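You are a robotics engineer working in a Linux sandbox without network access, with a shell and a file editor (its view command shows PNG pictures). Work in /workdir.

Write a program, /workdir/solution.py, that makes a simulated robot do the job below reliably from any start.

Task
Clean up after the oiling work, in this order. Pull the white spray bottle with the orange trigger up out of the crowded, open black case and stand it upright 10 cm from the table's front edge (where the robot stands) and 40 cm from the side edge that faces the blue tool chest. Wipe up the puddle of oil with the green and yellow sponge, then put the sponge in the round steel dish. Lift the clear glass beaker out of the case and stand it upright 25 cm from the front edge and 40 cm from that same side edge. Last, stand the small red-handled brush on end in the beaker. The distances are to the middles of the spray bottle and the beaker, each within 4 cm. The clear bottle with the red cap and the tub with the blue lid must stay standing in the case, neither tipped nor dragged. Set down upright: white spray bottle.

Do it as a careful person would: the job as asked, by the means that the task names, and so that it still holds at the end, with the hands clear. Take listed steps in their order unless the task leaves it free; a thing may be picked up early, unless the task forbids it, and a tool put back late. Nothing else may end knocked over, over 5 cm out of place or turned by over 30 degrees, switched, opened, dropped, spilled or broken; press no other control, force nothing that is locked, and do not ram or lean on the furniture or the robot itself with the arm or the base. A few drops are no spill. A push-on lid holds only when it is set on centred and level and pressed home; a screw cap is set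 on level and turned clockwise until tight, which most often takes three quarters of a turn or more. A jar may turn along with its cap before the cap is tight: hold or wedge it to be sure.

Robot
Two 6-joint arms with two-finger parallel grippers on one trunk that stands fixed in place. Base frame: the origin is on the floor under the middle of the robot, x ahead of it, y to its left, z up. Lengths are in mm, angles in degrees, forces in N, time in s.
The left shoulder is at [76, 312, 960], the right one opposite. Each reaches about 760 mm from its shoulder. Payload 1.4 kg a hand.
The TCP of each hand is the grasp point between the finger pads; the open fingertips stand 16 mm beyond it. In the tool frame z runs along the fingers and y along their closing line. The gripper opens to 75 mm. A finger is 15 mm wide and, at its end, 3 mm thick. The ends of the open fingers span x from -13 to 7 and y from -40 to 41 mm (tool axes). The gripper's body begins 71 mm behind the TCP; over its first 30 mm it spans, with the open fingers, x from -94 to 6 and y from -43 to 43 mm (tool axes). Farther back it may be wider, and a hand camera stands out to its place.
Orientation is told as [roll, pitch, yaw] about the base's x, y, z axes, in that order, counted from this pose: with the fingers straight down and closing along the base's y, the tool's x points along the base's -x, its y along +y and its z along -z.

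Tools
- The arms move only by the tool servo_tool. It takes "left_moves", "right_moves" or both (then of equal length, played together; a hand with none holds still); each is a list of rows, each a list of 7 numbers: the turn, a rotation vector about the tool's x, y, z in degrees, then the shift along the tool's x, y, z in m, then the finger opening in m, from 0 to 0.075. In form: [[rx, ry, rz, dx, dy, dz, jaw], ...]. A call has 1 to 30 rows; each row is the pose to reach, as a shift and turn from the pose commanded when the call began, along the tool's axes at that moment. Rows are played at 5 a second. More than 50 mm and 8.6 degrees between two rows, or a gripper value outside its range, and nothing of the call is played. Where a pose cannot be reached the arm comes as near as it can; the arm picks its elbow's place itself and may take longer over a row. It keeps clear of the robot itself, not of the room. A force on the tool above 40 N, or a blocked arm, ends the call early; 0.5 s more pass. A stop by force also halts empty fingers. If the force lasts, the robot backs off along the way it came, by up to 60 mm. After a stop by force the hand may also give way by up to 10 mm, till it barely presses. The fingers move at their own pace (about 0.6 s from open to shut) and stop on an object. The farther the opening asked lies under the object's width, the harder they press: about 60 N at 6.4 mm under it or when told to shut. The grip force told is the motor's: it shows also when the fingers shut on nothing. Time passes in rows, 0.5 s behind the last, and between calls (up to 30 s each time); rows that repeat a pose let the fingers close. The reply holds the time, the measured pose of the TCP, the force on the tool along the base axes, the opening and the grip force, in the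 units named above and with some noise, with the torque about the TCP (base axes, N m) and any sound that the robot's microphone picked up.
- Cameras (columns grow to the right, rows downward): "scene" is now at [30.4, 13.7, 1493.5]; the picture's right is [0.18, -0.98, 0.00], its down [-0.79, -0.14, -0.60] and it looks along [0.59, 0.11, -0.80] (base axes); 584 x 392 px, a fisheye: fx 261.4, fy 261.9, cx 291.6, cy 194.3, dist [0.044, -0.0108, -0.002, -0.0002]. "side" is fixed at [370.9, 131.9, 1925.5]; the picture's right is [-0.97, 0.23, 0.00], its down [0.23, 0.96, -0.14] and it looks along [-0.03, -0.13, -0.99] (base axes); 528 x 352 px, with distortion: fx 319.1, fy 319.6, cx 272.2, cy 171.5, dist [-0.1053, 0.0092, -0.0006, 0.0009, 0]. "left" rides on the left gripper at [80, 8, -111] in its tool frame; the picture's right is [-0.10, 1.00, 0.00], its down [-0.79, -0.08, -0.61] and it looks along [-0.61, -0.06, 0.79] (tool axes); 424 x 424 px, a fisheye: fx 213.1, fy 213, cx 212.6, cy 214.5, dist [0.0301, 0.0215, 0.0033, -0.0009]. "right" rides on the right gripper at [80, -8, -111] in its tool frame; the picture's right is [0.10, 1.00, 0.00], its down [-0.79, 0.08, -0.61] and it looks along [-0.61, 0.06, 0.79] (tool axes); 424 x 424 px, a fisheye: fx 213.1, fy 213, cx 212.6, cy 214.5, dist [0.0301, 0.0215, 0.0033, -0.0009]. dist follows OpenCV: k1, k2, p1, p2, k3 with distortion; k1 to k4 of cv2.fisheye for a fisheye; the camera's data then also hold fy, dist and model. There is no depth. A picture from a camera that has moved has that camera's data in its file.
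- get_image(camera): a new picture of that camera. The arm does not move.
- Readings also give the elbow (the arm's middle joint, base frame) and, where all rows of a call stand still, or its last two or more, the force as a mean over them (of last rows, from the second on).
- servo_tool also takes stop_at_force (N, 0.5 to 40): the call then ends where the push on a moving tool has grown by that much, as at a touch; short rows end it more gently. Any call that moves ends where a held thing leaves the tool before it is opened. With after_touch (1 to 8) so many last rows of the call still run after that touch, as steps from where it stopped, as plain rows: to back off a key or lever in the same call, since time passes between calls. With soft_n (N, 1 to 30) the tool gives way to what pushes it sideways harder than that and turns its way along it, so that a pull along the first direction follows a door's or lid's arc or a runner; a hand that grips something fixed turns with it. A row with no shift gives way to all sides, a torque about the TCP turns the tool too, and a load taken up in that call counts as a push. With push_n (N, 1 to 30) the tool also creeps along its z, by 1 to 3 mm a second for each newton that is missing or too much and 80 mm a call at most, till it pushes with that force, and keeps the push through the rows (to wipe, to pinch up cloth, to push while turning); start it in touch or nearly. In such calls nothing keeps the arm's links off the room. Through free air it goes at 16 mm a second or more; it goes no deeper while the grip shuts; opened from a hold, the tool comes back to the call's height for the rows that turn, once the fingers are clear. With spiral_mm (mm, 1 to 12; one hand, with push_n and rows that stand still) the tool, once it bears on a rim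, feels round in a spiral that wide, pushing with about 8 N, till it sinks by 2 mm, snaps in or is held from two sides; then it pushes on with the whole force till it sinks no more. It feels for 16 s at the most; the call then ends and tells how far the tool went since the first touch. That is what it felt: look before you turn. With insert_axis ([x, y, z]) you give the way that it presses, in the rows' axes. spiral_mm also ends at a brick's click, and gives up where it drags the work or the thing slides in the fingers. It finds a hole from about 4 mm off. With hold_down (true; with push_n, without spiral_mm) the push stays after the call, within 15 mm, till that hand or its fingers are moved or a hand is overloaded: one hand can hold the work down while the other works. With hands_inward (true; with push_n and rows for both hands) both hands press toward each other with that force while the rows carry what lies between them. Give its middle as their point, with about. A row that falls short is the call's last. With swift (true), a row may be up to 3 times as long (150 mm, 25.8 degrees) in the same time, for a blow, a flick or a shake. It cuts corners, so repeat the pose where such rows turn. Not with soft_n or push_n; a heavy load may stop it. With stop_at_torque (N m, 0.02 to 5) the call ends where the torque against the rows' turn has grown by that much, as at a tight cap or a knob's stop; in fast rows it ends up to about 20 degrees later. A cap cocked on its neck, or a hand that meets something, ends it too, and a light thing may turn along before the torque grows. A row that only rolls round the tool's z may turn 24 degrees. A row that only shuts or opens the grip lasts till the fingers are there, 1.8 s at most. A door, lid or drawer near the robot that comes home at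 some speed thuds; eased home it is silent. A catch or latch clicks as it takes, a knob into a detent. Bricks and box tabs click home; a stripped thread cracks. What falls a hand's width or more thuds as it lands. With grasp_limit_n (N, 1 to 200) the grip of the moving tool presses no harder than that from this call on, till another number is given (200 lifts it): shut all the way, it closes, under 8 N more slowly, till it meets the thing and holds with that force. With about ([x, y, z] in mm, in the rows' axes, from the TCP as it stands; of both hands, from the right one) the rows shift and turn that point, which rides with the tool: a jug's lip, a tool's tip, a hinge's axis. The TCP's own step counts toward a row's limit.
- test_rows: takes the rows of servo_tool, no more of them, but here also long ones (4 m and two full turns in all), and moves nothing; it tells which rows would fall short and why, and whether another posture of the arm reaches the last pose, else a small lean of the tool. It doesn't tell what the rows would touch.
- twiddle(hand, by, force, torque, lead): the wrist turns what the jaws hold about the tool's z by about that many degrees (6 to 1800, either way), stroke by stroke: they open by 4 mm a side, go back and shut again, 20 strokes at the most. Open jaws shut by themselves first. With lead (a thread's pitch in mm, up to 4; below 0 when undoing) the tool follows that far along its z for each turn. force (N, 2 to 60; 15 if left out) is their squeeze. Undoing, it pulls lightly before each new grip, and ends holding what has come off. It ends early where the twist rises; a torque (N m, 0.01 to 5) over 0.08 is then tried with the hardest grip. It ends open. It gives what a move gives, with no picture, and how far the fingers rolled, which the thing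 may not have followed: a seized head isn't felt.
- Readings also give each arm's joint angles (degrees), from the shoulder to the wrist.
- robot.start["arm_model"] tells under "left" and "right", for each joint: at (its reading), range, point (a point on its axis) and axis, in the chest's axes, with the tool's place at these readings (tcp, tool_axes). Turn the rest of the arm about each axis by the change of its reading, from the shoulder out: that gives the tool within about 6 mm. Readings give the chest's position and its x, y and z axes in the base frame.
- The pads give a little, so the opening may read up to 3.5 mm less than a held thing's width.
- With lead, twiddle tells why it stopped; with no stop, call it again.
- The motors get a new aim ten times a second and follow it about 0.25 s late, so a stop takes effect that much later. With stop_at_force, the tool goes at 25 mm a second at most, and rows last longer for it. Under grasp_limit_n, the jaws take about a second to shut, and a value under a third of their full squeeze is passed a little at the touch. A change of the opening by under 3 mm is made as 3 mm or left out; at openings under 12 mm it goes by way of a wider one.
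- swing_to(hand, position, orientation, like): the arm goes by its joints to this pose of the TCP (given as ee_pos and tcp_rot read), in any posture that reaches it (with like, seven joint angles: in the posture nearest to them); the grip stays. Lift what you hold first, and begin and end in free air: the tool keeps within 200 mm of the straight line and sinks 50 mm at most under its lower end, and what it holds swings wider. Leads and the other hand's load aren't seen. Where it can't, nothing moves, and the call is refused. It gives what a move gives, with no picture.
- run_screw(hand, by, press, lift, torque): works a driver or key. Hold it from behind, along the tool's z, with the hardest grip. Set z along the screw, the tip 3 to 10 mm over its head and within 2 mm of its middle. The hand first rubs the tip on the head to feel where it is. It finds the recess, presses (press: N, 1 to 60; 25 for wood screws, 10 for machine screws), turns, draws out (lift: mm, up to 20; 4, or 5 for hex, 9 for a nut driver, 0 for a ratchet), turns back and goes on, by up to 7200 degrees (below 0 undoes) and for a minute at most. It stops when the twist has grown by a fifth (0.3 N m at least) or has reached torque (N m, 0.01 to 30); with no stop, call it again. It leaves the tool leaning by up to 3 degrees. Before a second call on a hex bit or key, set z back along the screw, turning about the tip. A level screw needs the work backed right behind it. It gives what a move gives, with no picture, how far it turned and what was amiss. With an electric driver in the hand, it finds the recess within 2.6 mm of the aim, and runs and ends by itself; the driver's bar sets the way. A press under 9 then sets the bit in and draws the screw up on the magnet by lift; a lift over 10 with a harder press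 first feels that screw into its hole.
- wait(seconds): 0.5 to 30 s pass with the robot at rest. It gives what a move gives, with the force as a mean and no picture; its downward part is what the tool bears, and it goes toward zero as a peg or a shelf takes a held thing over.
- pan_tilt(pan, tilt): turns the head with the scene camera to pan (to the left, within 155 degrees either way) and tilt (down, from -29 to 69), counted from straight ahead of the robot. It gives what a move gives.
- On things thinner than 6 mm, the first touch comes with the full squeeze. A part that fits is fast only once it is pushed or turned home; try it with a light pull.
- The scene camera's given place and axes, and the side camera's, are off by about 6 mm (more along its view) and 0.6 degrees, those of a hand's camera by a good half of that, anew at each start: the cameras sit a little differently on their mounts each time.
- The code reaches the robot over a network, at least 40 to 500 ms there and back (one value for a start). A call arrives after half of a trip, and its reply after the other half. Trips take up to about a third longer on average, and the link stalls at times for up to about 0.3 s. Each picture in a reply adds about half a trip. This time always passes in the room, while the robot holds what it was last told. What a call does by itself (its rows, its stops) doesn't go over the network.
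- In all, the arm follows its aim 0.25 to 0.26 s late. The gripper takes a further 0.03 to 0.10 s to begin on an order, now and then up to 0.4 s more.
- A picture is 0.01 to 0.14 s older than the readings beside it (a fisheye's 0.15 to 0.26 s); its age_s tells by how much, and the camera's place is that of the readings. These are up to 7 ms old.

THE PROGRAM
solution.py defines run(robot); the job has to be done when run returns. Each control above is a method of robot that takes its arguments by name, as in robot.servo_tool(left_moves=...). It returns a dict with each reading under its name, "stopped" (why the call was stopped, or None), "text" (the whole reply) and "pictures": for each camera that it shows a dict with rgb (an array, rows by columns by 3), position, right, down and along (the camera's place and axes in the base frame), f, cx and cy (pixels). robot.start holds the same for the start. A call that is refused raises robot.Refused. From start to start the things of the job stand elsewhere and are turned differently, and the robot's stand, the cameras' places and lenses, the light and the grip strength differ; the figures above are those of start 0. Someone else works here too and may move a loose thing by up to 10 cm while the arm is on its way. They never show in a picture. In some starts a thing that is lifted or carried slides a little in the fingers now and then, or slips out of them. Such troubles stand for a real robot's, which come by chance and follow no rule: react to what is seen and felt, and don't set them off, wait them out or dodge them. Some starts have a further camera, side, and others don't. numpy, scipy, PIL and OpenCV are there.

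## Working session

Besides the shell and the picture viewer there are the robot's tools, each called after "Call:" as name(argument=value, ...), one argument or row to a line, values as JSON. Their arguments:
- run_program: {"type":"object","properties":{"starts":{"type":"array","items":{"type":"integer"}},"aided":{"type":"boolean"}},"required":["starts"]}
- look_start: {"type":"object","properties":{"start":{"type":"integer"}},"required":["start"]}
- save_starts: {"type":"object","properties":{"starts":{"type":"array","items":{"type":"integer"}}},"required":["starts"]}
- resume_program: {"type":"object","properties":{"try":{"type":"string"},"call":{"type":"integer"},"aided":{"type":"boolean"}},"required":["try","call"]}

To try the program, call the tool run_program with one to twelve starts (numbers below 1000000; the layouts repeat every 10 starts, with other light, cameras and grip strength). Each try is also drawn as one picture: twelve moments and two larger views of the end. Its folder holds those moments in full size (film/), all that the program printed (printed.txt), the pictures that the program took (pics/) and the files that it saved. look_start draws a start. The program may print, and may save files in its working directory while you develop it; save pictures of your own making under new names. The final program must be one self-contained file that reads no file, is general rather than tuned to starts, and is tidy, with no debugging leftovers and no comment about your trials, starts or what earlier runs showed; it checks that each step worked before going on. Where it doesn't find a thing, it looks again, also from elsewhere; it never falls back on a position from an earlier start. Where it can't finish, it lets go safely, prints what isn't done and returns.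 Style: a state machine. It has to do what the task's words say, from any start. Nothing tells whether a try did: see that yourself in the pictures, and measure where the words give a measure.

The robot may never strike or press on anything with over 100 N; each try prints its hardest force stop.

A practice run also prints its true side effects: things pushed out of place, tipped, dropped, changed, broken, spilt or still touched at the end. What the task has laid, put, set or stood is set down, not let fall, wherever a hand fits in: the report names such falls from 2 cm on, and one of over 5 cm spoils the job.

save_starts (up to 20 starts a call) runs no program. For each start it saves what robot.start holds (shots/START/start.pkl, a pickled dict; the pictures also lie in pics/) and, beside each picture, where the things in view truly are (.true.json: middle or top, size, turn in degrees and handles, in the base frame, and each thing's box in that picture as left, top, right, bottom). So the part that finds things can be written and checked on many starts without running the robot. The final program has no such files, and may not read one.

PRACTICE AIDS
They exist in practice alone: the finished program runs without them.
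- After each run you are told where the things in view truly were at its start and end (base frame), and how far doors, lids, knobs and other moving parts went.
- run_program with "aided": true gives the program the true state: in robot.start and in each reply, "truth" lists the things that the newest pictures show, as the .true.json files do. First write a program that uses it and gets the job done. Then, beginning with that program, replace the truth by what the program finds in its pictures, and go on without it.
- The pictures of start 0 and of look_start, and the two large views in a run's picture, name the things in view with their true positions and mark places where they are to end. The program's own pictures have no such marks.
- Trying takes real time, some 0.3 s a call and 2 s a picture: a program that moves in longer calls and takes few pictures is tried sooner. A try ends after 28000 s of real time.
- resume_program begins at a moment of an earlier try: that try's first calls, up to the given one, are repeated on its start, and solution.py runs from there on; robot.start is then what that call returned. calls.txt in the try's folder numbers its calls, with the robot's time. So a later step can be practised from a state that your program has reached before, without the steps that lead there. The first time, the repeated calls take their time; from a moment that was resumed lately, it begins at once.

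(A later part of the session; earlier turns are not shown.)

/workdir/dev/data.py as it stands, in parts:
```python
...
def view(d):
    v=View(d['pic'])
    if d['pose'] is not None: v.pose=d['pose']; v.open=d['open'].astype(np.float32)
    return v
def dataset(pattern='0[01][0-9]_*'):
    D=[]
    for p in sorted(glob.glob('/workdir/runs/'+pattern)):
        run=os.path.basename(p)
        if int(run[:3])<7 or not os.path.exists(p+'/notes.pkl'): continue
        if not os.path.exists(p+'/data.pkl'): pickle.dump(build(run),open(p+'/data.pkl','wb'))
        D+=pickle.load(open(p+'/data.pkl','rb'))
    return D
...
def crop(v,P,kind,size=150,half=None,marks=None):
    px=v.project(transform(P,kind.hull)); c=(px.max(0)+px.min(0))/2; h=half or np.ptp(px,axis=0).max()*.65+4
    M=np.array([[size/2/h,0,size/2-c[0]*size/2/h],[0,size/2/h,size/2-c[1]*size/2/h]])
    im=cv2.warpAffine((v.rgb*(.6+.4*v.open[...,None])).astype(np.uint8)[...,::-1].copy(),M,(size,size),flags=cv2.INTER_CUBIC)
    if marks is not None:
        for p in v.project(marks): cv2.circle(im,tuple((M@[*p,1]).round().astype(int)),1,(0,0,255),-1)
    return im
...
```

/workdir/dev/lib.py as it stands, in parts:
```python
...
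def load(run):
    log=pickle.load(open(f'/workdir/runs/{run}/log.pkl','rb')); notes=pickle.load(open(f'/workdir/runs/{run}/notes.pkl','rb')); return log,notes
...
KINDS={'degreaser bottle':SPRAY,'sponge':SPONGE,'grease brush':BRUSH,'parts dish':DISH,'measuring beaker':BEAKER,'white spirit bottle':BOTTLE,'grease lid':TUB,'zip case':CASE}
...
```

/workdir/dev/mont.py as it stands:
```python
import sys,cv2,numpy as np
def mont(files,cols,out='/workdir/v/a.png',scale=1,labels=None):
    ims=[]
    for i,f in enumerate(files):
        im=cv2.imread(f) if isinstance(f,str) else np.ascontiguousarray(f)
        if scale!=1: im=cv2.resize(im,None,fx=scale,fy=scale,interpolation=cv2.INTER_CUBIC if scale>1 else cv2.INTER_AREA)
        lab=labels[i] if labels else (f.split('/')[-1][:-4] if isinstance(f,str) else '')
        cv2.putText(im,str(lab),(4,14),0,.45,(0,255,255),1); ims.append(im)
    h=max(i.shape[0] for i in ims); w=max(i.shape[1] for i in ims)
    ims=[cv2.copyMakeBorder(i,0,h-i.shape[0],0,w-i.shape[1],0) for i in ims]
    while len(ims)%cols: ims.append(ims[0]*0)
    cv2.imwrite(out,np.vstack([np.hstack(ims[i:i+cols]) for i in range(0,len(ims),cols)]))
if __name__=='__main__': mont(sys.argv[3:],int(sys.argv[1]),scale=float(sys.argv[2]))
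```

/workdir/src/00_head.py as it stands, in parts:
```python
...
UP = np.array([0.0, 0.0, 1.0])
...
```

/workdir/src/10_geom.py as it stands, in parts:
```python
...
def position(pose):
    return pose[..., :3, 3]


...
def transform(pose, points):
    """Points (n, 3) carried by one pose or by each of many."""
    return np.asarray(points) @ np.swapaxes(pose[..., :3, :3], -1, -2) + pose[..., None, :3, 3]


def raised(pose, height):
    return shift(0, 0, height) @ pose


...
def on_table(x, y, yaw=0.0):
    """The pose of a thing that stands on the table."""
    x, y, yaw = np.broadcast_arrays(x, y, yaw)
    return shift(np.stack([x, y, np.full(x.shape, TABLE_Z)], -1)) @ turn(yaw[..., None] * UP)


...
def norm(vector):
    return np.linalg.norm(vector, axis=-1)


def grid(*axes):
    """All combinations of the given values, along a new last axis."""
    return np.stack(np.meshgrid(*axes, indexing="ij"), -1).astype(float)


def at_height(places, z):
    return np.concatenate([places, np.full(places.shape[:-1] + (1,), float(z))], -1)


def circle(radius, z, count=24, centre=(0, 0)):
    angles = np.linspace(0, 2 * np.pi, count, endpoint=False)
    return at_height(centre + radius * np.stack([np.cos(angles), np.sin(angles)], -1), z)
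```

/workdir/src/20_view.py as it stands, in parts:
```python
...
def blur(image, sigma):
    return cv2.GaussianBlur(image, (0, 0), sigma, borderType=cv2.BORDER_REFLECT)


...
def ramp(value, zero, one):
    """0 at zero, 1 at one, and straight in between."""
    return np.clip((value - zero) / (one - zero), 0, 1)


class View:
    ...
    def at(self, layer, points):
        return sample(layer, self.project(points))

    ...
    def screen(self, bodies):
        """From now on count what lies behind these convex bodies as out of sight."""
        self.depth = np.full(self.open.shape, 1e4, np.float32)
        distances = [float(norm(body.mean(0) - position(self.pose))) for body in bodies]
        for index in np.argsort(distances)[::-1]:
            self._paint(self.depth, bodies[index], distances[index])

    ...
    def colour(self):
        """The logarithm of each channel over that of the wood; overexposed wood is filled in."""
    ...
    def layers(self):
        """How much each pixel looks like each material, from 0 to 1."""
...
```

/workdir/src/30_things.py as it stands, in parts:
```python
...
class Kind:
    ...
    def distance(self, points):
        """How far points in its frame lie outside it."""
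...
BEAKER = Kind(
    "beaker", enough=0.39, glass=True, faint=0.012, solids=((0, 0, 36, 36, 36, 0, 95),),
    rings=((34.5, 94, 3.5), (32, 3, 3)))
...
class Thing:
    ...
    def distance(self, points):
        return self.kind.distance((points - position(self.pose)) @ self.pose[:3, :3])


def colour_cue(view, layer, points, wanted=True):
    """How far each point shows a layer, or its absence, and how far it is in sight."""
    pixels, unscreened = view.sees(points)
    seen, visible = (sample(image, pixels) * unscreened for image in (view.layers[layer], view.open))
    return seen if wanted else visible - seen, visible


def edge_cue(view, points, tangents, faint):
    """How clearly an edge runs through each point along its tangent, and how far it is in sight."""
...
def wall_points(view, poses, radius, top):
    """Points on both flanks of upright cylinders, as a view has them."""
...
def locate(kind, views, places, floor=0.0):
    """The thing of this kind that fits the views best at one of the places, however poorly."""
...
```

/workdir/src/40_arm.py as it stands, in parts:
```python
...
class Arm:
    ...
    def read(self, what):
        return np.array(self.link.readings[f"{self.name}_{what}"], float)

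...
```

```bash
cd /workdir/dev; export OMP_NUM_THREADS=1 OPENBLAS_NUM_THREADS=1; cat > tr.py <<'E'
from lib import *
run,a,b,arm,name=sys.argv[1],int(sys.argv[2]),int(sys.argv[3]),sys.argv[4],sys.argv[5]
log,notes=load(run)
for i in range(a,min(b+1,len(log))):
    n,k,r=log[i]
    if n!='servo_tool': continue
    t=[t for t in r.get('truth') or [] if t['name']==name]; t=t[0] if t else {}
    I=lambda v: np.round(v).astype(int).tolist()
    print(i,round(r['t']),[len(v) for kk,v in k.items() if 'moves' in kk][0],I(r[arm+'_ee_pos']),I(r[arm+'_tcp_rot']),'F',I(r[arm+'_ft_force']),'gap',r[arm+'_finger_gap'],round(r[arm+'_finger_force']),'|',t and I(t['centre']),t.get('yaw'),t.get('tilt'),t.get('foot_top_z',t.get('top_z')),(r.get('stopped') or '')[:20],r.get('sound',''))
E
python3 tr.py 013_start44 190 200 right 'grease brush';python3 tr.py 013_start44 223 229 right 'grease brush'; python3 tr.py 013_start44 156 168 left 'measuring beaker'; echo;  python3 tr.py 013_start49 58 72 right sponge; awk '$1>=55 && $1<=80' ../runs/013_start49/debug.txt | grep -v ' way'| cut -c1-120; echo; python3 tr.py 013_start46 828 838 right sponge
```

```text
190 346 3 [496, -56, 786] [5, -36, -1] F [0, 0, 2] gap 53.8 0 | [557, -68, 746] 4.0 0 [740.0, 753.0]  
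191 348 4 [491, -60, 769] [4, -35, -1] F [-2, -2, 4] gap 53.8 0 | [557, -68, 746] 4.0 0 [740.0, 753.0]  
192 349 2 [491, -60, 769] [4, -35, -1] F [-5, -3, 4] gap 53.8 0 | [557, -68, 746] 4.0 0 [740.0, 753.0]  
193 350 2 [491, -60, 769] [4, -34, -1] F [-3, -3, 5] gap 53.8 0 | [557, -68, 746] 4.0 0 [740.0, 753.0]  
194 351 2 [490, -58, 769] [4, -34, 0] F [-7, -5, 5] gap 53.8 0 | [557, -68, 746] 4.0 0 [740.0, 753.0]  
195 353 2 [491, -59, 769] [4, -34, 0] F [-8, -5, 7] gap 53.8 0 | [557, -68, 746] 4.0 0 [740.0, 753.0]  
196 356 5 [502, -52, 771] [6, -37, -2] F [-2, -2, 3] gap 21.1 41 | [557, -67, 746] 0.0 0 [740.0, 753.0]  
197 357 3 [501, -52, 772] [6, -36, -2] F [0, -1, -2] gap 21.1 41 | [557, -67, 746] 0.0 0 [740.0, 753.0]  
198 360 5 [498, -55, 795] [5, -35, -1] F [1, 0, 0] gap 0.0 10 | [548, -69, 746] 0.0 0 [740.0, 753.0] stopped in row 5 (ri 
199 362 5 [498, -55, 795] [5, -35, -1] F [-1, -1, -2] gap 54.9 0 | [548, -69, 746] 0.0 0 [740.0, 753.0]  
200 363 3 [494, -57, 800] [4, -34, -1] F [-1, 1, -2] gap 54.9 0 | [548, -69, 746] 0.0 0 [740.0, 753.0]  
223 398 5 [485, -55, 770] [5, -35, -5] F [4, 2, 1] gap 22.4 41 | [548, -69, 746] 0.0 0 [740.0, 753.0]  
224 399 3 [479, -59, 773] [4, -34, -4] F [3, 2, -1] gap 22.4 41 | [541, -74, 748] 0.0 2 [739.0, 756.0]  
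225 401 5 [478, -60, 794] [4, -34, -4] F [0, 1, -2] gap 22.4 41 | [540, -74, 768] 0.0 2 [759.0, 777.0]  
226 403 4 [485, -55, 814] [5, -35, -5] F [0, 0, -3] gap 22.4 41 | [547, -68, 788] 0.0 0 [781.0, 795.0]  
227 412 19 [388, -105, 814] [10, -33, -48] F [2, 2, -1] gap 22.4 41 | [437, -160, 794] -41.0 2 [786.0, 803.0]  
228 413 2 [377, -109, 807] [8, -32, -47] F [2, 1, 0] gap 1.3 0 | [426, -151, 746] -64.0 0 [740.0, 753.0] stopped in row 2 (ri 
229 416 5 [377, -109, 807] [8, -32, -47] F [0, -1, 0] gap 55.1 0 | [426, -151, 746] -64.0 0 [740.0, 753.0]  
156 284 3 [446, 165, 827] [2, -20, -49] F [1, 0, -4] gap 5.7 30 | [467, 195, 793] -91.0 3 [743.0, 842.0]  
157 286 5 [453, 164, 854] [3, -22, -49] F [-1, 0, -4] gap 5.7 29 | [475, 192, 820] -91.0 3 [770.0, 870.0]  
158 288 3 [452, 165, 869] [3, -22, -49] F [0, -1, -3] gap 5.7 30 | [475, 192, 834] -91.0 3 [784.0, 884.0]  
159 293 14 [524, 16, 881] [4, -22, -65] F [6, -3, 0] gap 5.2 26 | [555, 41, 840] -104.0 4 [789.0, 891.0]  
160 294 2 [520, 18, 868] [3, -22, -64] F [4, -3, -1] gap 5.2 26 | [549, 44, 827] -104.0 3 [776.0, 877.0]  
161 295 2 [522, 16, 874] [3, -22, -64] F [-2, 2, -3] gap 5.2 27 | [552, 42, 833] -104.0 4 [783.0, 884.0]  
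163 298 4 [520, 16, 856] [3, -22, -64] F [7, -3, -1] gap 5.2 27 | [549, 42, 815] -104.0 4 [764.0, 865.0]  
164 300 4 [522, 15, 846] [3, -22, -64] F [1, -2, 0] gap 5.2 27 | [551, 41, 805] -104.0 4 [754.0, 855.0]  
165 301 3 [522, 16, 843] [3, -23, -64] F [-5, 2, -2] gap 5.2 26 | [552, 40, 803] -104.0 4 [752.0, 854.0]  
166 303 3 [523, 15, 843] [4, -23, -64] F [-5, 3, -2] gap 5.2 26 | [553, 40, 803] -104.0 4 [752.0, 854.0]  
167 304 3 [523, 14, 841] [4, -23, -64] F [1, 1, 1] gap 5.2 26 | [553, 39, 800] -104.0 4 [750.0, 851.0]  
168 306 5 [523, 14, 841] [4, -23, -64] F [1, -1, 2] gap 36.1 0 | [560, 44, 787] -103.0 0 [740.0, 835.0]  

58 118 3 [414, -271, 795] [2, -13, 60] F [1, -1, 1] gap 75.1 0 | [413, -269, 756] None None 772.0  
60 120 2 [413, -270, 795] [8, -13, 59] F [-8, 0, 1] gap 75.1 0 | [413, -269, 756] None None 772.0  
61 121 3 [421, -273, 800] [13, -13, 58] F [-5, 1, 0] gap 75.1 0 | [413, -269, 756] None None 772.0  
62 122 2 [423, -276, 803] [19, -13, 57] F [-5, 0, 0] gap 75.1 0 | [413, -269, 756] None None 772.0  
63 124 3 [426, -275, 793] [19, -13, 57] F [-3, -1, 1] gap 75.1 0 | [413, -269, 756] None None 772.0  
64 125 3 [426, -275, 780] [19, -13, 57] F [0, 0, 2] gap 75.1 0 | [413, -269, 756] None None 772.0  
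65 126 2 [425, -274, 778] [19, -13, 57] F [0, 1, 2] gap 75.1 0 | [413, -269, 756] None None 772.0  
66 128 2 [412, -271, 772] [21, -13, 56] F [1, -1, -1] gap 75.1 0 | [406, -266, 765] None None 792.0  
67 129 3 [413, -268, 777] [19, -14, 57] F [3, 0, -1] gap 75.1 0 | [413, -268, 756] None None 772.0  
68 130 2 [409, -267, 778] [20, -13, 57] F [-5, -1, -1] gap 75.1 0 | [410, -266, 756] None None 772.0  
69 132 2 [410, -267, 779] [19, -13, 57] F [0, 0, -1] gap 75.1 0 | [410, -266, 756] None None 772.0  
70 133 2 [413, -267, 775] [13, -13, 58] F [4, -2, -2] gap 75.1 0 | [410, -266, 756] None None 772.0  
71 134 3 [408, -266, 768] [8, -13, 60] F [4, -1, -1] gap 75.1 0 | [410, -266, 756] None None 772.0  
72 136 2 [407, -266, 763] [2, -13, 61] F [4, 0, -2] gap 75.1 0 | [410, -266, 756] None None 772.0  
56 right look True [84.2  0.7  9.1] jump [ 0.1  0.1 -0.2 -0.6 -3.1 -0. ]
56 sight sponge 1.0 [ 422.  -273.1] 56.0 err [-1.5 -1.8  0. ]
59 right look True [81.4  1.1  6.5] jump [ 0.1 -0.   0.   0.5 -0.5 -0. ]
59 sight sponge 0.99 [ 422.7 -273.4] 57.0 err [-0.8 -2.1  0. ]
59 straddle [0. 0.]
62   at [-0.1  0.2  0.1 -0.9 -0.9  0.4]
65   at [ 0.  -0.2  0.   0.9  0.2 -0.5]
69   at [ 0.   0.2 -0.1 -1.2  0.6 -0.4]
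72   at [-0.2  0.3 -0.1 -0.4  0.4 -0. ]
75 settled [-0.1 -0.4 -0.1  0.5 -0.5  0. ] [-1.1 -0.1  1.3]
76 shut [-0.2  0.2 -0.1 -0.8 -0.5 -1.6] [-2.5 -0.4  1.7] 44.0 7.8
79 wipe 0.09

828 1265 4 [442, -272, 796] [0, -14, -41] F [-1, 1, 2] gap 39.7 7 | [447, -276, 787] None None 805.0  
829 1267 4 [443, -272, 782] [0, -14, -41] F [0, 0, 2] gap 39.7 7 | [449, -276, 773] None None 791.0  
830 1268 3 [442, -272, 774] [0, -14, -41] F [0, 0, 2] gap 39.7 7 | [447, -276, 765] None None 783.0  
831 1269 3 [442, -272, 770] [0, -14, -41] F [0, 1, 1] gap 39.7 7 | [448, -276, 760] None None 778.0  
832 1271 3 [442, -272, 766] [0, -14, -41] F [0, 1, 2] gap 39.7 8 | [448, -276, 758] None None 775.0  
833 1272 3 [443, -271, 763] [0, -14, -41] F [0, 0, 4] gap 40.0 7 | [448, -276, 757] None None 773.0  
834 1273 3 [443, -272, 761] [0, -14, -41] F [0, 0, 5] gap 40.0 8 | [448, -276, 756] None None 772.0  
835 1274 3 [443, -271, 760] [0, -14, -41] F [-1, 0, 8] gap 40.0 8 | [448, -276, 756] None None 772.0  
836 1276 3 [443, -272, 758] [0, -14, -40] F [-4, 0, 9] gap 40.3 9 | [449, -276, 756] None None 772.0  
837 1276 5 [444, -269, 756] [0, -14, -40] F [-5, 0, 1] gap 72.0 0 | [449, -276, 756] None None 772.0 stopped in row 1 (ri 
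838 1278 3 [440, -270, 764] [0, -13, -40] F [5, 1, -3] gap 74.9 0 | [450, -275, 756] None None 772.0  
```

```bash
cd /workdir/dev; export OMP_NUM_THREADS=1 OPENBLAS_NUM_THREADS=1; cat > rel.py <<'E'
from lib import *
import re
# true height of each load just before release, the hand's jump at grasps, slides between grasp and release
out={}
for p in sorted(glob.glob('/workdir/runs/'+sys.argv[1])):
    run=os.path.basename(p); log,notes=load(run); L=open(p+'/debug.txt').read().split('\n'); kind=None
    for l in L:
        w=l.split()
        if len(w)<2: continue
        i=int(w[0])
        if w[1]=='grip': kind={'spray':'degreaser bottle','sponge':'sponge','beaker':'measuring beaker','brush':'grease brush'}[w[2]]
        nums=[float(x) for x in re.findall(r'-?\d+\.?\d*',' '.join(w[2:]))] if w[1] in('down','settled','shut') else None
        if w[1]=='settled': st=nums
        if w[1]=='shut': out.setdefault((kind,'miss at grasp'),[]).append(round(norm(np.array(st[3:6])))); out.setdefault((kind,'jump at shut'),[]).append(round(norm(np.array(nums[3:6])-st[3:6])))
        if w[1]=='down':
            t=[t for t in log[i][2].get('truth') or [] if t['name']==kind]
            if t:
                t=t[0]; z=t['foot_top_z'][0]-740 if 'foot_top_z' in t else t['centre'][2]-756
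                out.setdefault((kind,'height/est'),[]).append('%d/%d'%(z,round(nums[6])))
                if t.get('tilt') is not None: out.setdefault((kind,'tilt'),[]).append(t['tilt'])
for k in sorted(out): print(k,*out[k][:45])
E
python3 rel.py '01[23]_*'
```

```text
('degreaser bottle', 'height/est') 0/-2 0/0 2/3 0/1 0/0 0/0 0/-2 0/1 0/4 0/0 0/0 0/-1 0/4
('degreaser bottle', 'jump at shut') 2 1 1 0 0 0 1 0 0 3 0 1 2
('degreaser bottle', 'miss at grasp') 1 1 1 1 1 1 1 1 1 1 0 1 0
('degreaser bottle', 'tilt') 1 0 0 1 1 0 0 0 1 0 1 0 0
('grease brush', 'height/est') 0/-1 0/-3 4/0 0/-2 4/2 0/0 4/2 0/0 3/-2 4/3 4/3 4/3 0/-1 4/1 0/-3 4/3 0/-1 4/5 0/0 0/0 4/1
('grease brush', 'jump at shut') 1 9 1 0 2 3 3 2 2 2 1 1 1 1 0 13 1 2 2 3 1 0 0 1
('grease brush', 'miss at grasp') 1 3 3 1 1 1 2 1 2 1 1 1 1 2 1 3 2 2 1 4 2 0 2 1
('grease brush', 'tilt') 1 1 90 1 90 1 90 0 77 85 91 89 1 90 1 90 1 91 0 1 91
('measuring beaker', 'height/est') 1/2 0/-2 -1/2 0/-1 -1/0 -1/-2 0/-1 -1/0 10/14 0/0 -1/0 6/11
('measuring beaker', 'jump at shut') 2 2 1 1 2 1 0 1 2 0 1 1
('measuring beaker', 'miss at grasp') 1 1 1 1 1 1 1 1 0 1 1 2
('measuring beaker', 'tilt') 4 1 3 2 3 4 1 2 4 3 2 4
('sponge', 'height/est') 0/-9 14/-4 0/-3 18/1 14/-4 29/-1 0/-4 14/-3 0/-1 15/2 0/-4 14/1 0/-1 15/8 0/-2 14/0 0/-7 15/2 0/-2 15/4 0/-4 0/-2 0/-3 0/-2 0/-4 0/-2 -1/-6 0/-3 0/-4 0/-4 0/-3 0/-2 0/-1 0/-5 -1/-6 0/-5 0/-4 0/-4 14/-3 0/-3 15/0
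('sponge', 'jump at shut') 1 2 2 2 1 2 1 1 0 2 0 2 1 2 2 0 2 0 1 2 1 2 1 1 2 1 2 2
('sponge', 'miss at grasp') 0 1 3 1 1 2 1 1 1 1 2 1 1 1 3 1 1 1 1 1 2 1 2 0 1 1 1 1
```

```bash
cd /workdir/dev; export OMP_NUM_THREADS=1 OPENBLAS_NUM_THREADS=1; cat > t_p.py <<'E'
from data import *
D=dataset('01[23]_*'); R=[]
OP=('degreaser bottle','white spirit bottle','grease lid','sponge')
for d in D:
    P,tilt=d['states']['measuring beaker']
    if d['cam']=='scene' or P[2,3]>741.5 or (tilt or 0)>2: continue
    v=view(d); 
    if v.at(v.open,transform(P,BEAKER.hull)).mean()<.7 or norm(position(P)+50*UP-position(v.pose))>400: continue
    v.screen([transform(d['states'][n][0],s) for n in OP for s in KINDS[n].slabs if d['states'][n][0][2,3]<760])
    pl=grid(np.arange(-130,131,4),np.arange(-130,131,4)).reshape(-1,2); pl=pl[norm(pl)<130]
    t=locate(BEAKER,[v],position(P)[:2]+pl[norm(pl)<10]); f=locate(BEAKER,[v],position(P)[:2]+pl[norm(pl)>32])
    b=d['states']['grease brush'][0]; 
    R.append((d['run'][4:],d['i'],d['cam'][0],d['load'],'in' if 800<b[2,3]+80 and norm(position(b)[:2]-position(P)[:2])<50 and not d['load'] else '',round(t.score,2),round(norm(t.place-position(P)[:2])),round(f.score,2),round(norm(f.place-position(P)[:2])),round(norm(position(P)+50*UP-position(v.pose)))))
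print(len(R)); 
for r in sorted(R,key=lambda r:r[5]-r[7])[:22]: print(*r)
a=np.array([(r[5],r[7]) for r in R]); print('true',np.percentile(a[:,0],[0,5,25,50,90])*100,'false',np.percentile(a[:,1],[10,50,75,95,100])*100)
E
python3 t_p.py
```

```text
Traceback (most recent call last):
  File "/workdir/dev/t_p.py", line 2, in <module>
    D=dataset('01[23]_*'); R=[]
  File "/workdir/dev/data.py", line 26, in dataset
    if not os.path.exists(p+'/data.pkl'): pickle.dump(build(run),open(p+'/data.pkl','wb'))
                                                      ~~~~~^^^^^
  File "/workdir/dev/data.py", line 3, in build
    log,notes=load(run); N={i:k for i,kind,k in notes if kind=='view'}; corner=[k['corner'] for i,kind,k in notes if kind=='table'][0]
                                                                               ~~~~~~~~~~~~~~~~~~~~~~~~~~~~~~~~~~~~~~~~~~~~~~~~~~~~^^^
IndexError: list index out of range
```

```bash
cd /workdir/dev; export OMP_NUM_THREADS=1 OPENBLAS_NUM_THREADS=1; rm -f ../runs/013_start48/data.pkl; sed -i "s|if int(run\[:3\])<7 or not os.path.exists(p+'/notes.pkl'): continue|if int(run[:3])<7 or not os.path.exists(p+'/notes.pkl') or run=='013_start48': continue|" data.py; python3 t_p.py
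```

```text
70
start41 174 r None  0.43 6 0.5 73 259
start9 181 r brush  0.42 17 0.45 93 232
start7 201 r None  0.33 3 0.33 110 219
start43 209 r brush  0.41 6 0.4 129 242
start7 195 r None  0.4 11 0.38 111 226
start40 176 r None  0.35 13 0.32 59 357
start49 247 r brush  0.36 3 0.33 85 226
start7 374 r None in 0.32 1 0.28 132 373
start43 230 r None  0.37 9 0.33 134 226
start44 180 r None  0.33 4 0.28 106 339
start45 173 r None  0.35 8 0.3 103 312
start42 172 r None  0.34 10 0.28 127 322
start49 186 r None  0.38 6 0.32 103 201
start49 224 l None in 0.35 2 0.28 119 390
start4 159 r None  0.37 8 0.3 94 330
start9 161 r None  0.37 10 0.3 81 323
start41 212 l None in 0.39 2 0.32 72 331
start42 214 l None in 0.38 9 0.31 141 381
start44 261 r brush  0.37 9 0.3 107 323
start4 290 l None in 0.41 2 0.33 70 376
start9 157 l None  0.47 8 0.39 128 225
start42 186 r None  0.36 13 0.28 131 322
true [32.  34.5 37.2 41.  47. ] false [26.  31.  33.  38.5 50. ]
```

```bash
cd /workdir/dev; export OMP_NUM_THREADS=1 OPENBLAS_NUM_THREADS=1; cat > t_q.py <<'E'
from data import *
D=dataset('013_*'); ims=[];lab=[]
want={('start41',174),('start49',203),('start43',209),('start7',201),('start44',180),('start49',170),('start41',212),('start40',176),('start42',214),('start45',173)}
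for d in D:
    P,tilt=d['states']['measuring beaker']
    if (d['run'][4:],d['i']) in want or (d['run'][4:] in('start40','start45') and d['cam']=='scene' and P[2,3]<741.5 and len(lab)<12 and d['i']<215 and d['i']>185):
        v=view(d); ims.append(crop(v,P,BEAKER,260)); lab.append('%s %d%s'%(d['run'][9:],d['i'],d['cam'][0]))
mont(ims[:12],6,labels=lab)
E
python3 t_q.py
```

```text
(no output)
```

View /workdir/v/a.png

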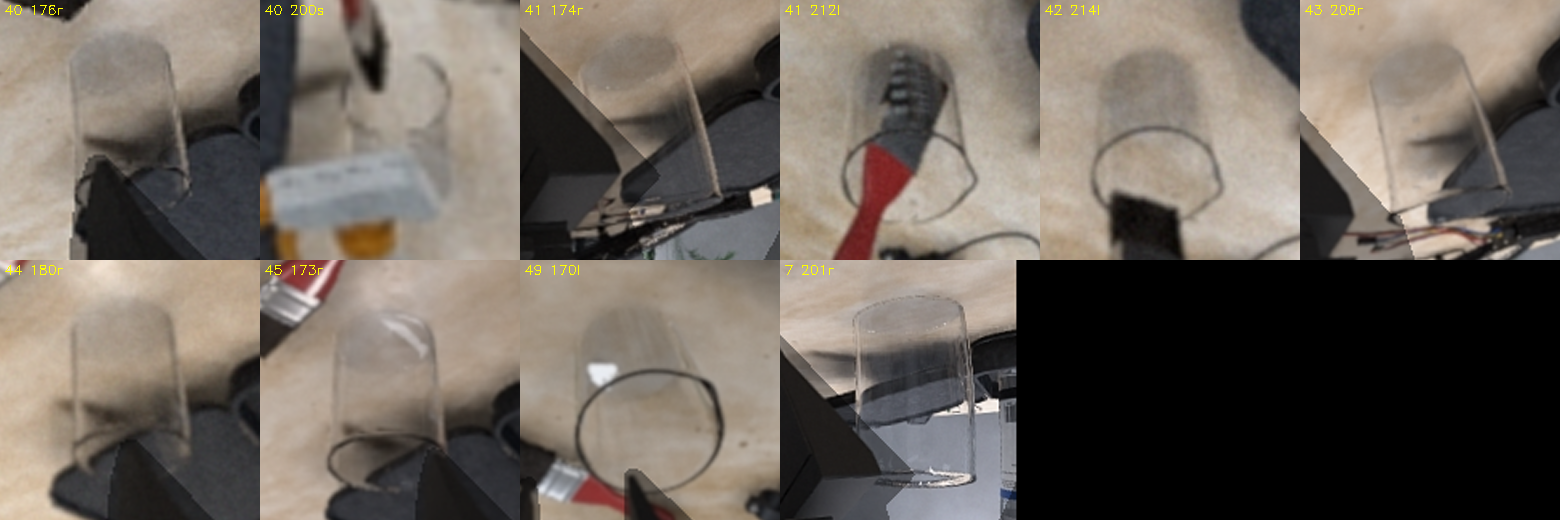

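```bash
cd /workdir/dev; export OMP_NUM_THREADS=1 OPENBLAS_NUM_THREADS=1; cat > t_r.py <<'E'
from data import *
np.set_printoptions(precision=2)
D=dataset('01[0-3]_*'); OP=('degreaser bottle','white spirit bottle','grease lid','sponge')
def cues(v,poses):
    light=v.colour.mean(2); around=cv2.medianBlur(np.clip(60*light+200,0,255).astype(np.uint8),11); d=(around-200.)/60-light
    if 'thread' not in v.layers:
        v.layers['thread']=(ramp(d,.03,.2)*v.open).astype(np.float32); v.layers['thread2']=(ramp(d,.02,.1)*v.open).astype(np.float32)
        big=cv2.medianBlur(np.clip(100*light+180,0,255).astype(np.uint8),91); e=(big-180.)/100-blur(light,1.5)
        v.layers['tint']=(ramp(e,.03,.12)*ramp(e,.6,.4)*v.open).astype(np.float32)
    out=[]
    def add(c): s,vis=c; out.append(s.mean(-1)+.28*(1-vis.mean(-1)))
    for radius,z,w in BEAKER.rings:
        ring=circle(radius,z,32); add(edge_cue(v,transform(poses,ring),np.cross(UP,ring)/radius,.012))
    add(edge_cue(v,wall_points(v,poses,33.5,94),UP,.012)); add(colour_cue(v,'gleam',wall_points(v,poses,32.5,94)))
    add(colour_cue(v,'thread',transform(poses,circle(34.5,94,32)))); add(colour_cue(v,'thread2',transform(poses,circle(34.5,94,32))))
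    add(colour_cue(v,'tint',transform(poses,np.vstack([circle(26,2,12),circle(12,2,6)])))); add(colour_cue(v,'tint',transform(poses,circle(46,2,16)),False))
    add(colour_cue(v,'thread',transform(poses,np.vstack([circle(29,94,16),circle(41,94,16)])),False))
    return np.array(out).T
S=[]
for d in D:
    P,tilt=d['states']['measuring beaker']
    if d['cam']!='left' or P[2,3]>744.5 or (tilt or 0)>2: continue
    v=view(d)
    if v.at(v.open,transform(P,BEAKER.hull)).mean()<.7 or norm(position(P)+50*UP-position(v.pose))>400: continue
    v.screen([transform(d['states'][n][0],s) for n in OP for s in KINDS[n].slabs if d['states'][n][0][2,3]<760])
    pl=grid(np.arange(-130,131,3),np.arange(-130,131,3)).reshape(-1,2); pl=pl[norm(pl)<130]; pl=np.vstack([pl[norm(pl)>30],grid(np.arange(-7,8,1),np.arange(-7,8,1)).reshape(-1,2)])
    xy=position(P)[:2]+pl; ok=np.ones(len(xy),bool)
    for n in OP:
        ok&=Thing(KINDS[n],d['states'][n][0]).distance(at_height(xy,748))>12
    poses=raised(on_table(*xy[ok].T),round(P[2,3]-740)); S.append((d['run'][4:],d['i'],P[2,3]<741.5,pl[ok],cues(v,poses).astype(np.float32)))
pickle.dump(S,open('/tmp/beak.pkl','wb')); print(len(S),sum(s[2] for s in S))
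E
python3 t_r.py; cat > t_s.py <<'E'
import pickle,numpy as np
from scipy.optimize import minimize
np.set_printoptions(precision=2,suppress=True,linewidth=200)
S=pickle.load(open('/tmp/beak.pkl','rb'))
def ev(w,sel):
    w=np.array(w,float); w/=w.sum(); o=[]
    for run,i,wood,pl,C in sel:
        s=C@w; k=np.linalg.norm(pl,axis=1)<11; o.append((s[k].max(),s[~k].max()))
    return np.array(o)
def show(w,sel):
    o=ev(w,sel); print(np.array(w),'true',np.percentile(o[:,0],[0,5,25,50]),'false',np.percentile(o[:,1],[50,75,95,100]),'min margin %.2f'%(o[:,0]-o[:,1]).min())
for wood in (True,False):
    sel=[s for s in S if s[2]==wood]; print('wood' if wood else 'case',len(sel)); show([3.5,3,2,2,0,0,0,0,0],sel)
    def loss(x):
        o=ev(x**2,sel); t=np.r_[o[:,0]].mean()-1.5*o[:,0].std(); f=o[:,1].mean()+1.5*o[:,1].std(); return -(o[:,0].mean()-o[:,1].mean())/(o[:,0].std()+o[:,1].std())
    r=minimize(loss,np.ones(9),method='Powell',options=dict(maxiter=6,xtol=.05)); w=r.x**2; show(10*w/w.sum(),sel)
for w in ([3.5,3,2,2,2,0,0,0,0],[3.5,3,2,2,2,0,1,0,0],[3,3,2,2,0,2,1,1,1]):
    for wood in (True,False): show(w,[s for s in S if s[2]==wood])
E
python3 t_s.py
```

```text
175 47
wood 47
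[3.5 3.  2.  2.  0.  0.  0.  0.  0. ] true [0.35 0.37 0.4  0.44] false [0.31 0.34 0.35 0.37] min margin 0.07
[1.37 3.15 0.7  0.05 0.   1.61 1.42 0.07 1.64] true [0.56 0.59 0.62 0.65] false [0.4  0.41 0.42 0.43] min margin 0.16
case 128
[3.5 3.  2.  2.  0.  0.  0.  0.  0. ] true [0.28 0.3  0.45 0.54] false [0.35 0.37 0.4  0.41] min margin -0.06
[3.74 3.96 0.65 1.26 0.   0.19 0.   0.   0.2 ] true [0.28 0.3  0.42 0.49] false [0.33 0.34 0.36 0.37] min margin -0.06
[3.5 3.  2.  2.  2.  0.  0.  0.  0. ] true [0.37 0.39 0.44 0.49] false [0.32 0.33 0.35 0.38] min margin 0.08
[3.5 3.  2.  2.  2.  0.  0.  0.  0. ] true [0.28 0.3  0.41 0.49] false [0.33 0.35 0.37 0.4 ] min margin -0.06
[3.5 3.  2.  2.  2.  0.  1.  0.  0. ] true [0.41 0.42 0.47 0.51] false [0.3  0.32 0.35 0.36] min margin 0.12
[3.5 3.  2.  2.  2.  0.  1.  0.  0. ] true [0.28 0.3  0.4  0.47] false [0.33 0.35 0.37 0.39] min margin -0.05
[3 3 2 2 0 2 1 1 1] true [0.49 0.5  0.54 0.56] false [0.37 0.37 0.4  0.42] min margin 0.12
[3 3 2 2 0 2 1 1 1] true [0.28 0.31 0.44 0.52] false [0.37 0.39 0.41 0.42] min margin -0.07
```

```bash
cd /workdir/dev; export OMP_NUM_THREADS=1 OPENBLAS_NUM_THREADS=1; sed -i '/^for wood in (True,False):$/,$d' t_s.py; cat >> t_s.py <<'E'
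for w in ([3.5,3,2,0,0,2,2,0,0],[3.5,3,2,0,2,0,2,0,0],[3.5,3,2,0,3,0,3,0,0],[3.5,3,1,0,2,0,3,0,0],[3.5,3,2,1,3,0,2,0,0]): show(w,[s for s in S if s[2]])
o=ev([3.5,3,2,2,0,0,0,0,0],[s for s in S if not s[2]]); print([(s[0],s[1],round(a,2),round(b,2)) for s,(a,b) in zip([s for s in S if not s[2]],o.tolist()) if a<.41])
E
python3 t_s.py
```

```text
[3.5 3.  2.  0.  0.  2.  2.  0.  0. ] true [0.49 0.54 0.59 0.62] false [0.34 0.36 0.39 0.41] min margin 0.17
[3.5 3.  2.  0.  2.  0.  2.  0.  0. ] true [0.47 0.52 0.57 0.61] false [0.33 0.35 0.39 0.4 ] min margin 0.16
[3.5 3.  2.  0.  3.  0.  3.  0.  0. ] true [0.46 0.55 0.6  0.62] false [0.34 0.36 0.38 0.39] min margin 0.16
[3.5 3.  1.  0.  2.  0.  3.  0.  0. ] true [0.45 0.56 0.59 0.62] false [0.34 0.35 0.38 0.41] min margin 0.15
[3.5 3.  2.  1.  3.  0.  2.  0.  0. ] true [0.44 0.49 0.54 0.58] false [0.33 0.34 0.36 0.38] min margin 0.14
[('start17', 10, 0.39, 0.31), ('start4', 12, 0.38, 0.38), ('start4', 16, 0.3, 0.3), ('start7', 12, 0.28, 0.29), ('start9', 17, 0.35, 0.37), ('start40', 11, 0.37, 0.35), ('start41', 14, 0.29, 0.31), ('start42', 9, 0.3, 0.34), ('start42', 12, 0.37, 0.32), ('start42', 14, 0.37, 0.33), ('start42', 134, 0.36, 0.32), ('start42', 137, 0.34, 0.31), ('start43', 9, 0.29, 0.34), ('start43', 13, 0.3, 0.36), ('start43', 21, 0.3, 0.36), ('start44', 19, 0.3, 0.3), ('start45', 141, 0.4, 0.36), ('start7', 15, 0.34, 0.33), ('start7', 17, 0.36, 0.34), ('start7', 30, 0.41, 0.35)]
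```

```bash
cd /workdir/dev; export OMP_NUM_THREADS=1 OPENBLAS_NUM_THREADS=1; for r in ../runs/01[23]_*; do echo $(basename $r) $(grep 'sight beaker' $r/debug.txt | awk '{printf "%s:%s ",$1,$4}' | cut -c1-120); done; sed -i "s/^want=.*/want={('start42',9),('start42',12),('start42',14),('start42',134),('start42',137),('start42',140),('start40',11),('start43',9),('start43',11),('start45',141),('start46',10),('start46',12)}/; s/ or (d\['run'\]\[4:\] in.*:$/:/" t_q.py; python3 t_q.py
```

```text
012_start4 10:0.43 12:0.4 126:0.59 128:0.62 154:0.48 267:0.42 290:0.41
012_start6 10:0.39 13:0.38 16:0.45 19:0.4 123:0.6 126:0.58 156:0.53 216:0.46 238:0.43
012_start7 10:0.45 12:0.41 227:0.57 230:0.62 260:0.52 325:0.44 351:0.44
012_start9 11:0.43 14:0.36 124:0.61 127:0.62 157:0.47 219:0.47 246:0.46
013_start40 9:0.46 11:0.43 135:0.62 140:0.65 143:0.65 171:0.46 201:0.42 223:0.45
013_start41 9:0.41 12:0.4 129:0.56 132:0.58 136:0.54 164:0.46 190:0.39 212:0.39
013_start42 9:0.38 12:0.41 131:0.62 134:0.56 137:0.54 167:0.43 216:0.38 238:0.39
013_start43 9:0.31 13:0.32 16:0.39 18:0.4 142:0.62 145:0.63 148:0.6 178:0.47 249:0.44 274:0.44
013_start44 10:0.37 13:0.4 16:0.42 145:0.5 147:0.56 150:0.52 175:0.5 302:0.4 327:0.46
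013_start45 10:0.55 13:0.42 134:0.6 137:0.57 141:0.47 168:0.46 241:0.39 265:0.44
013_start46 10:0.43 12:0.45
013_start48
013_start49 10:0.45 12:0.37 137:0.62 139:0.63 143:0.63 170:0.41 203:0.37 211:0.38 218:0.38 226:0.35 235:0.38 244:0.35
013_start7 10:0.52 15:0.42 17:0.38 20:0.42 150:0.6 153:0.6 157:0.62 185:0.51 263:0.46 289:0.45
```

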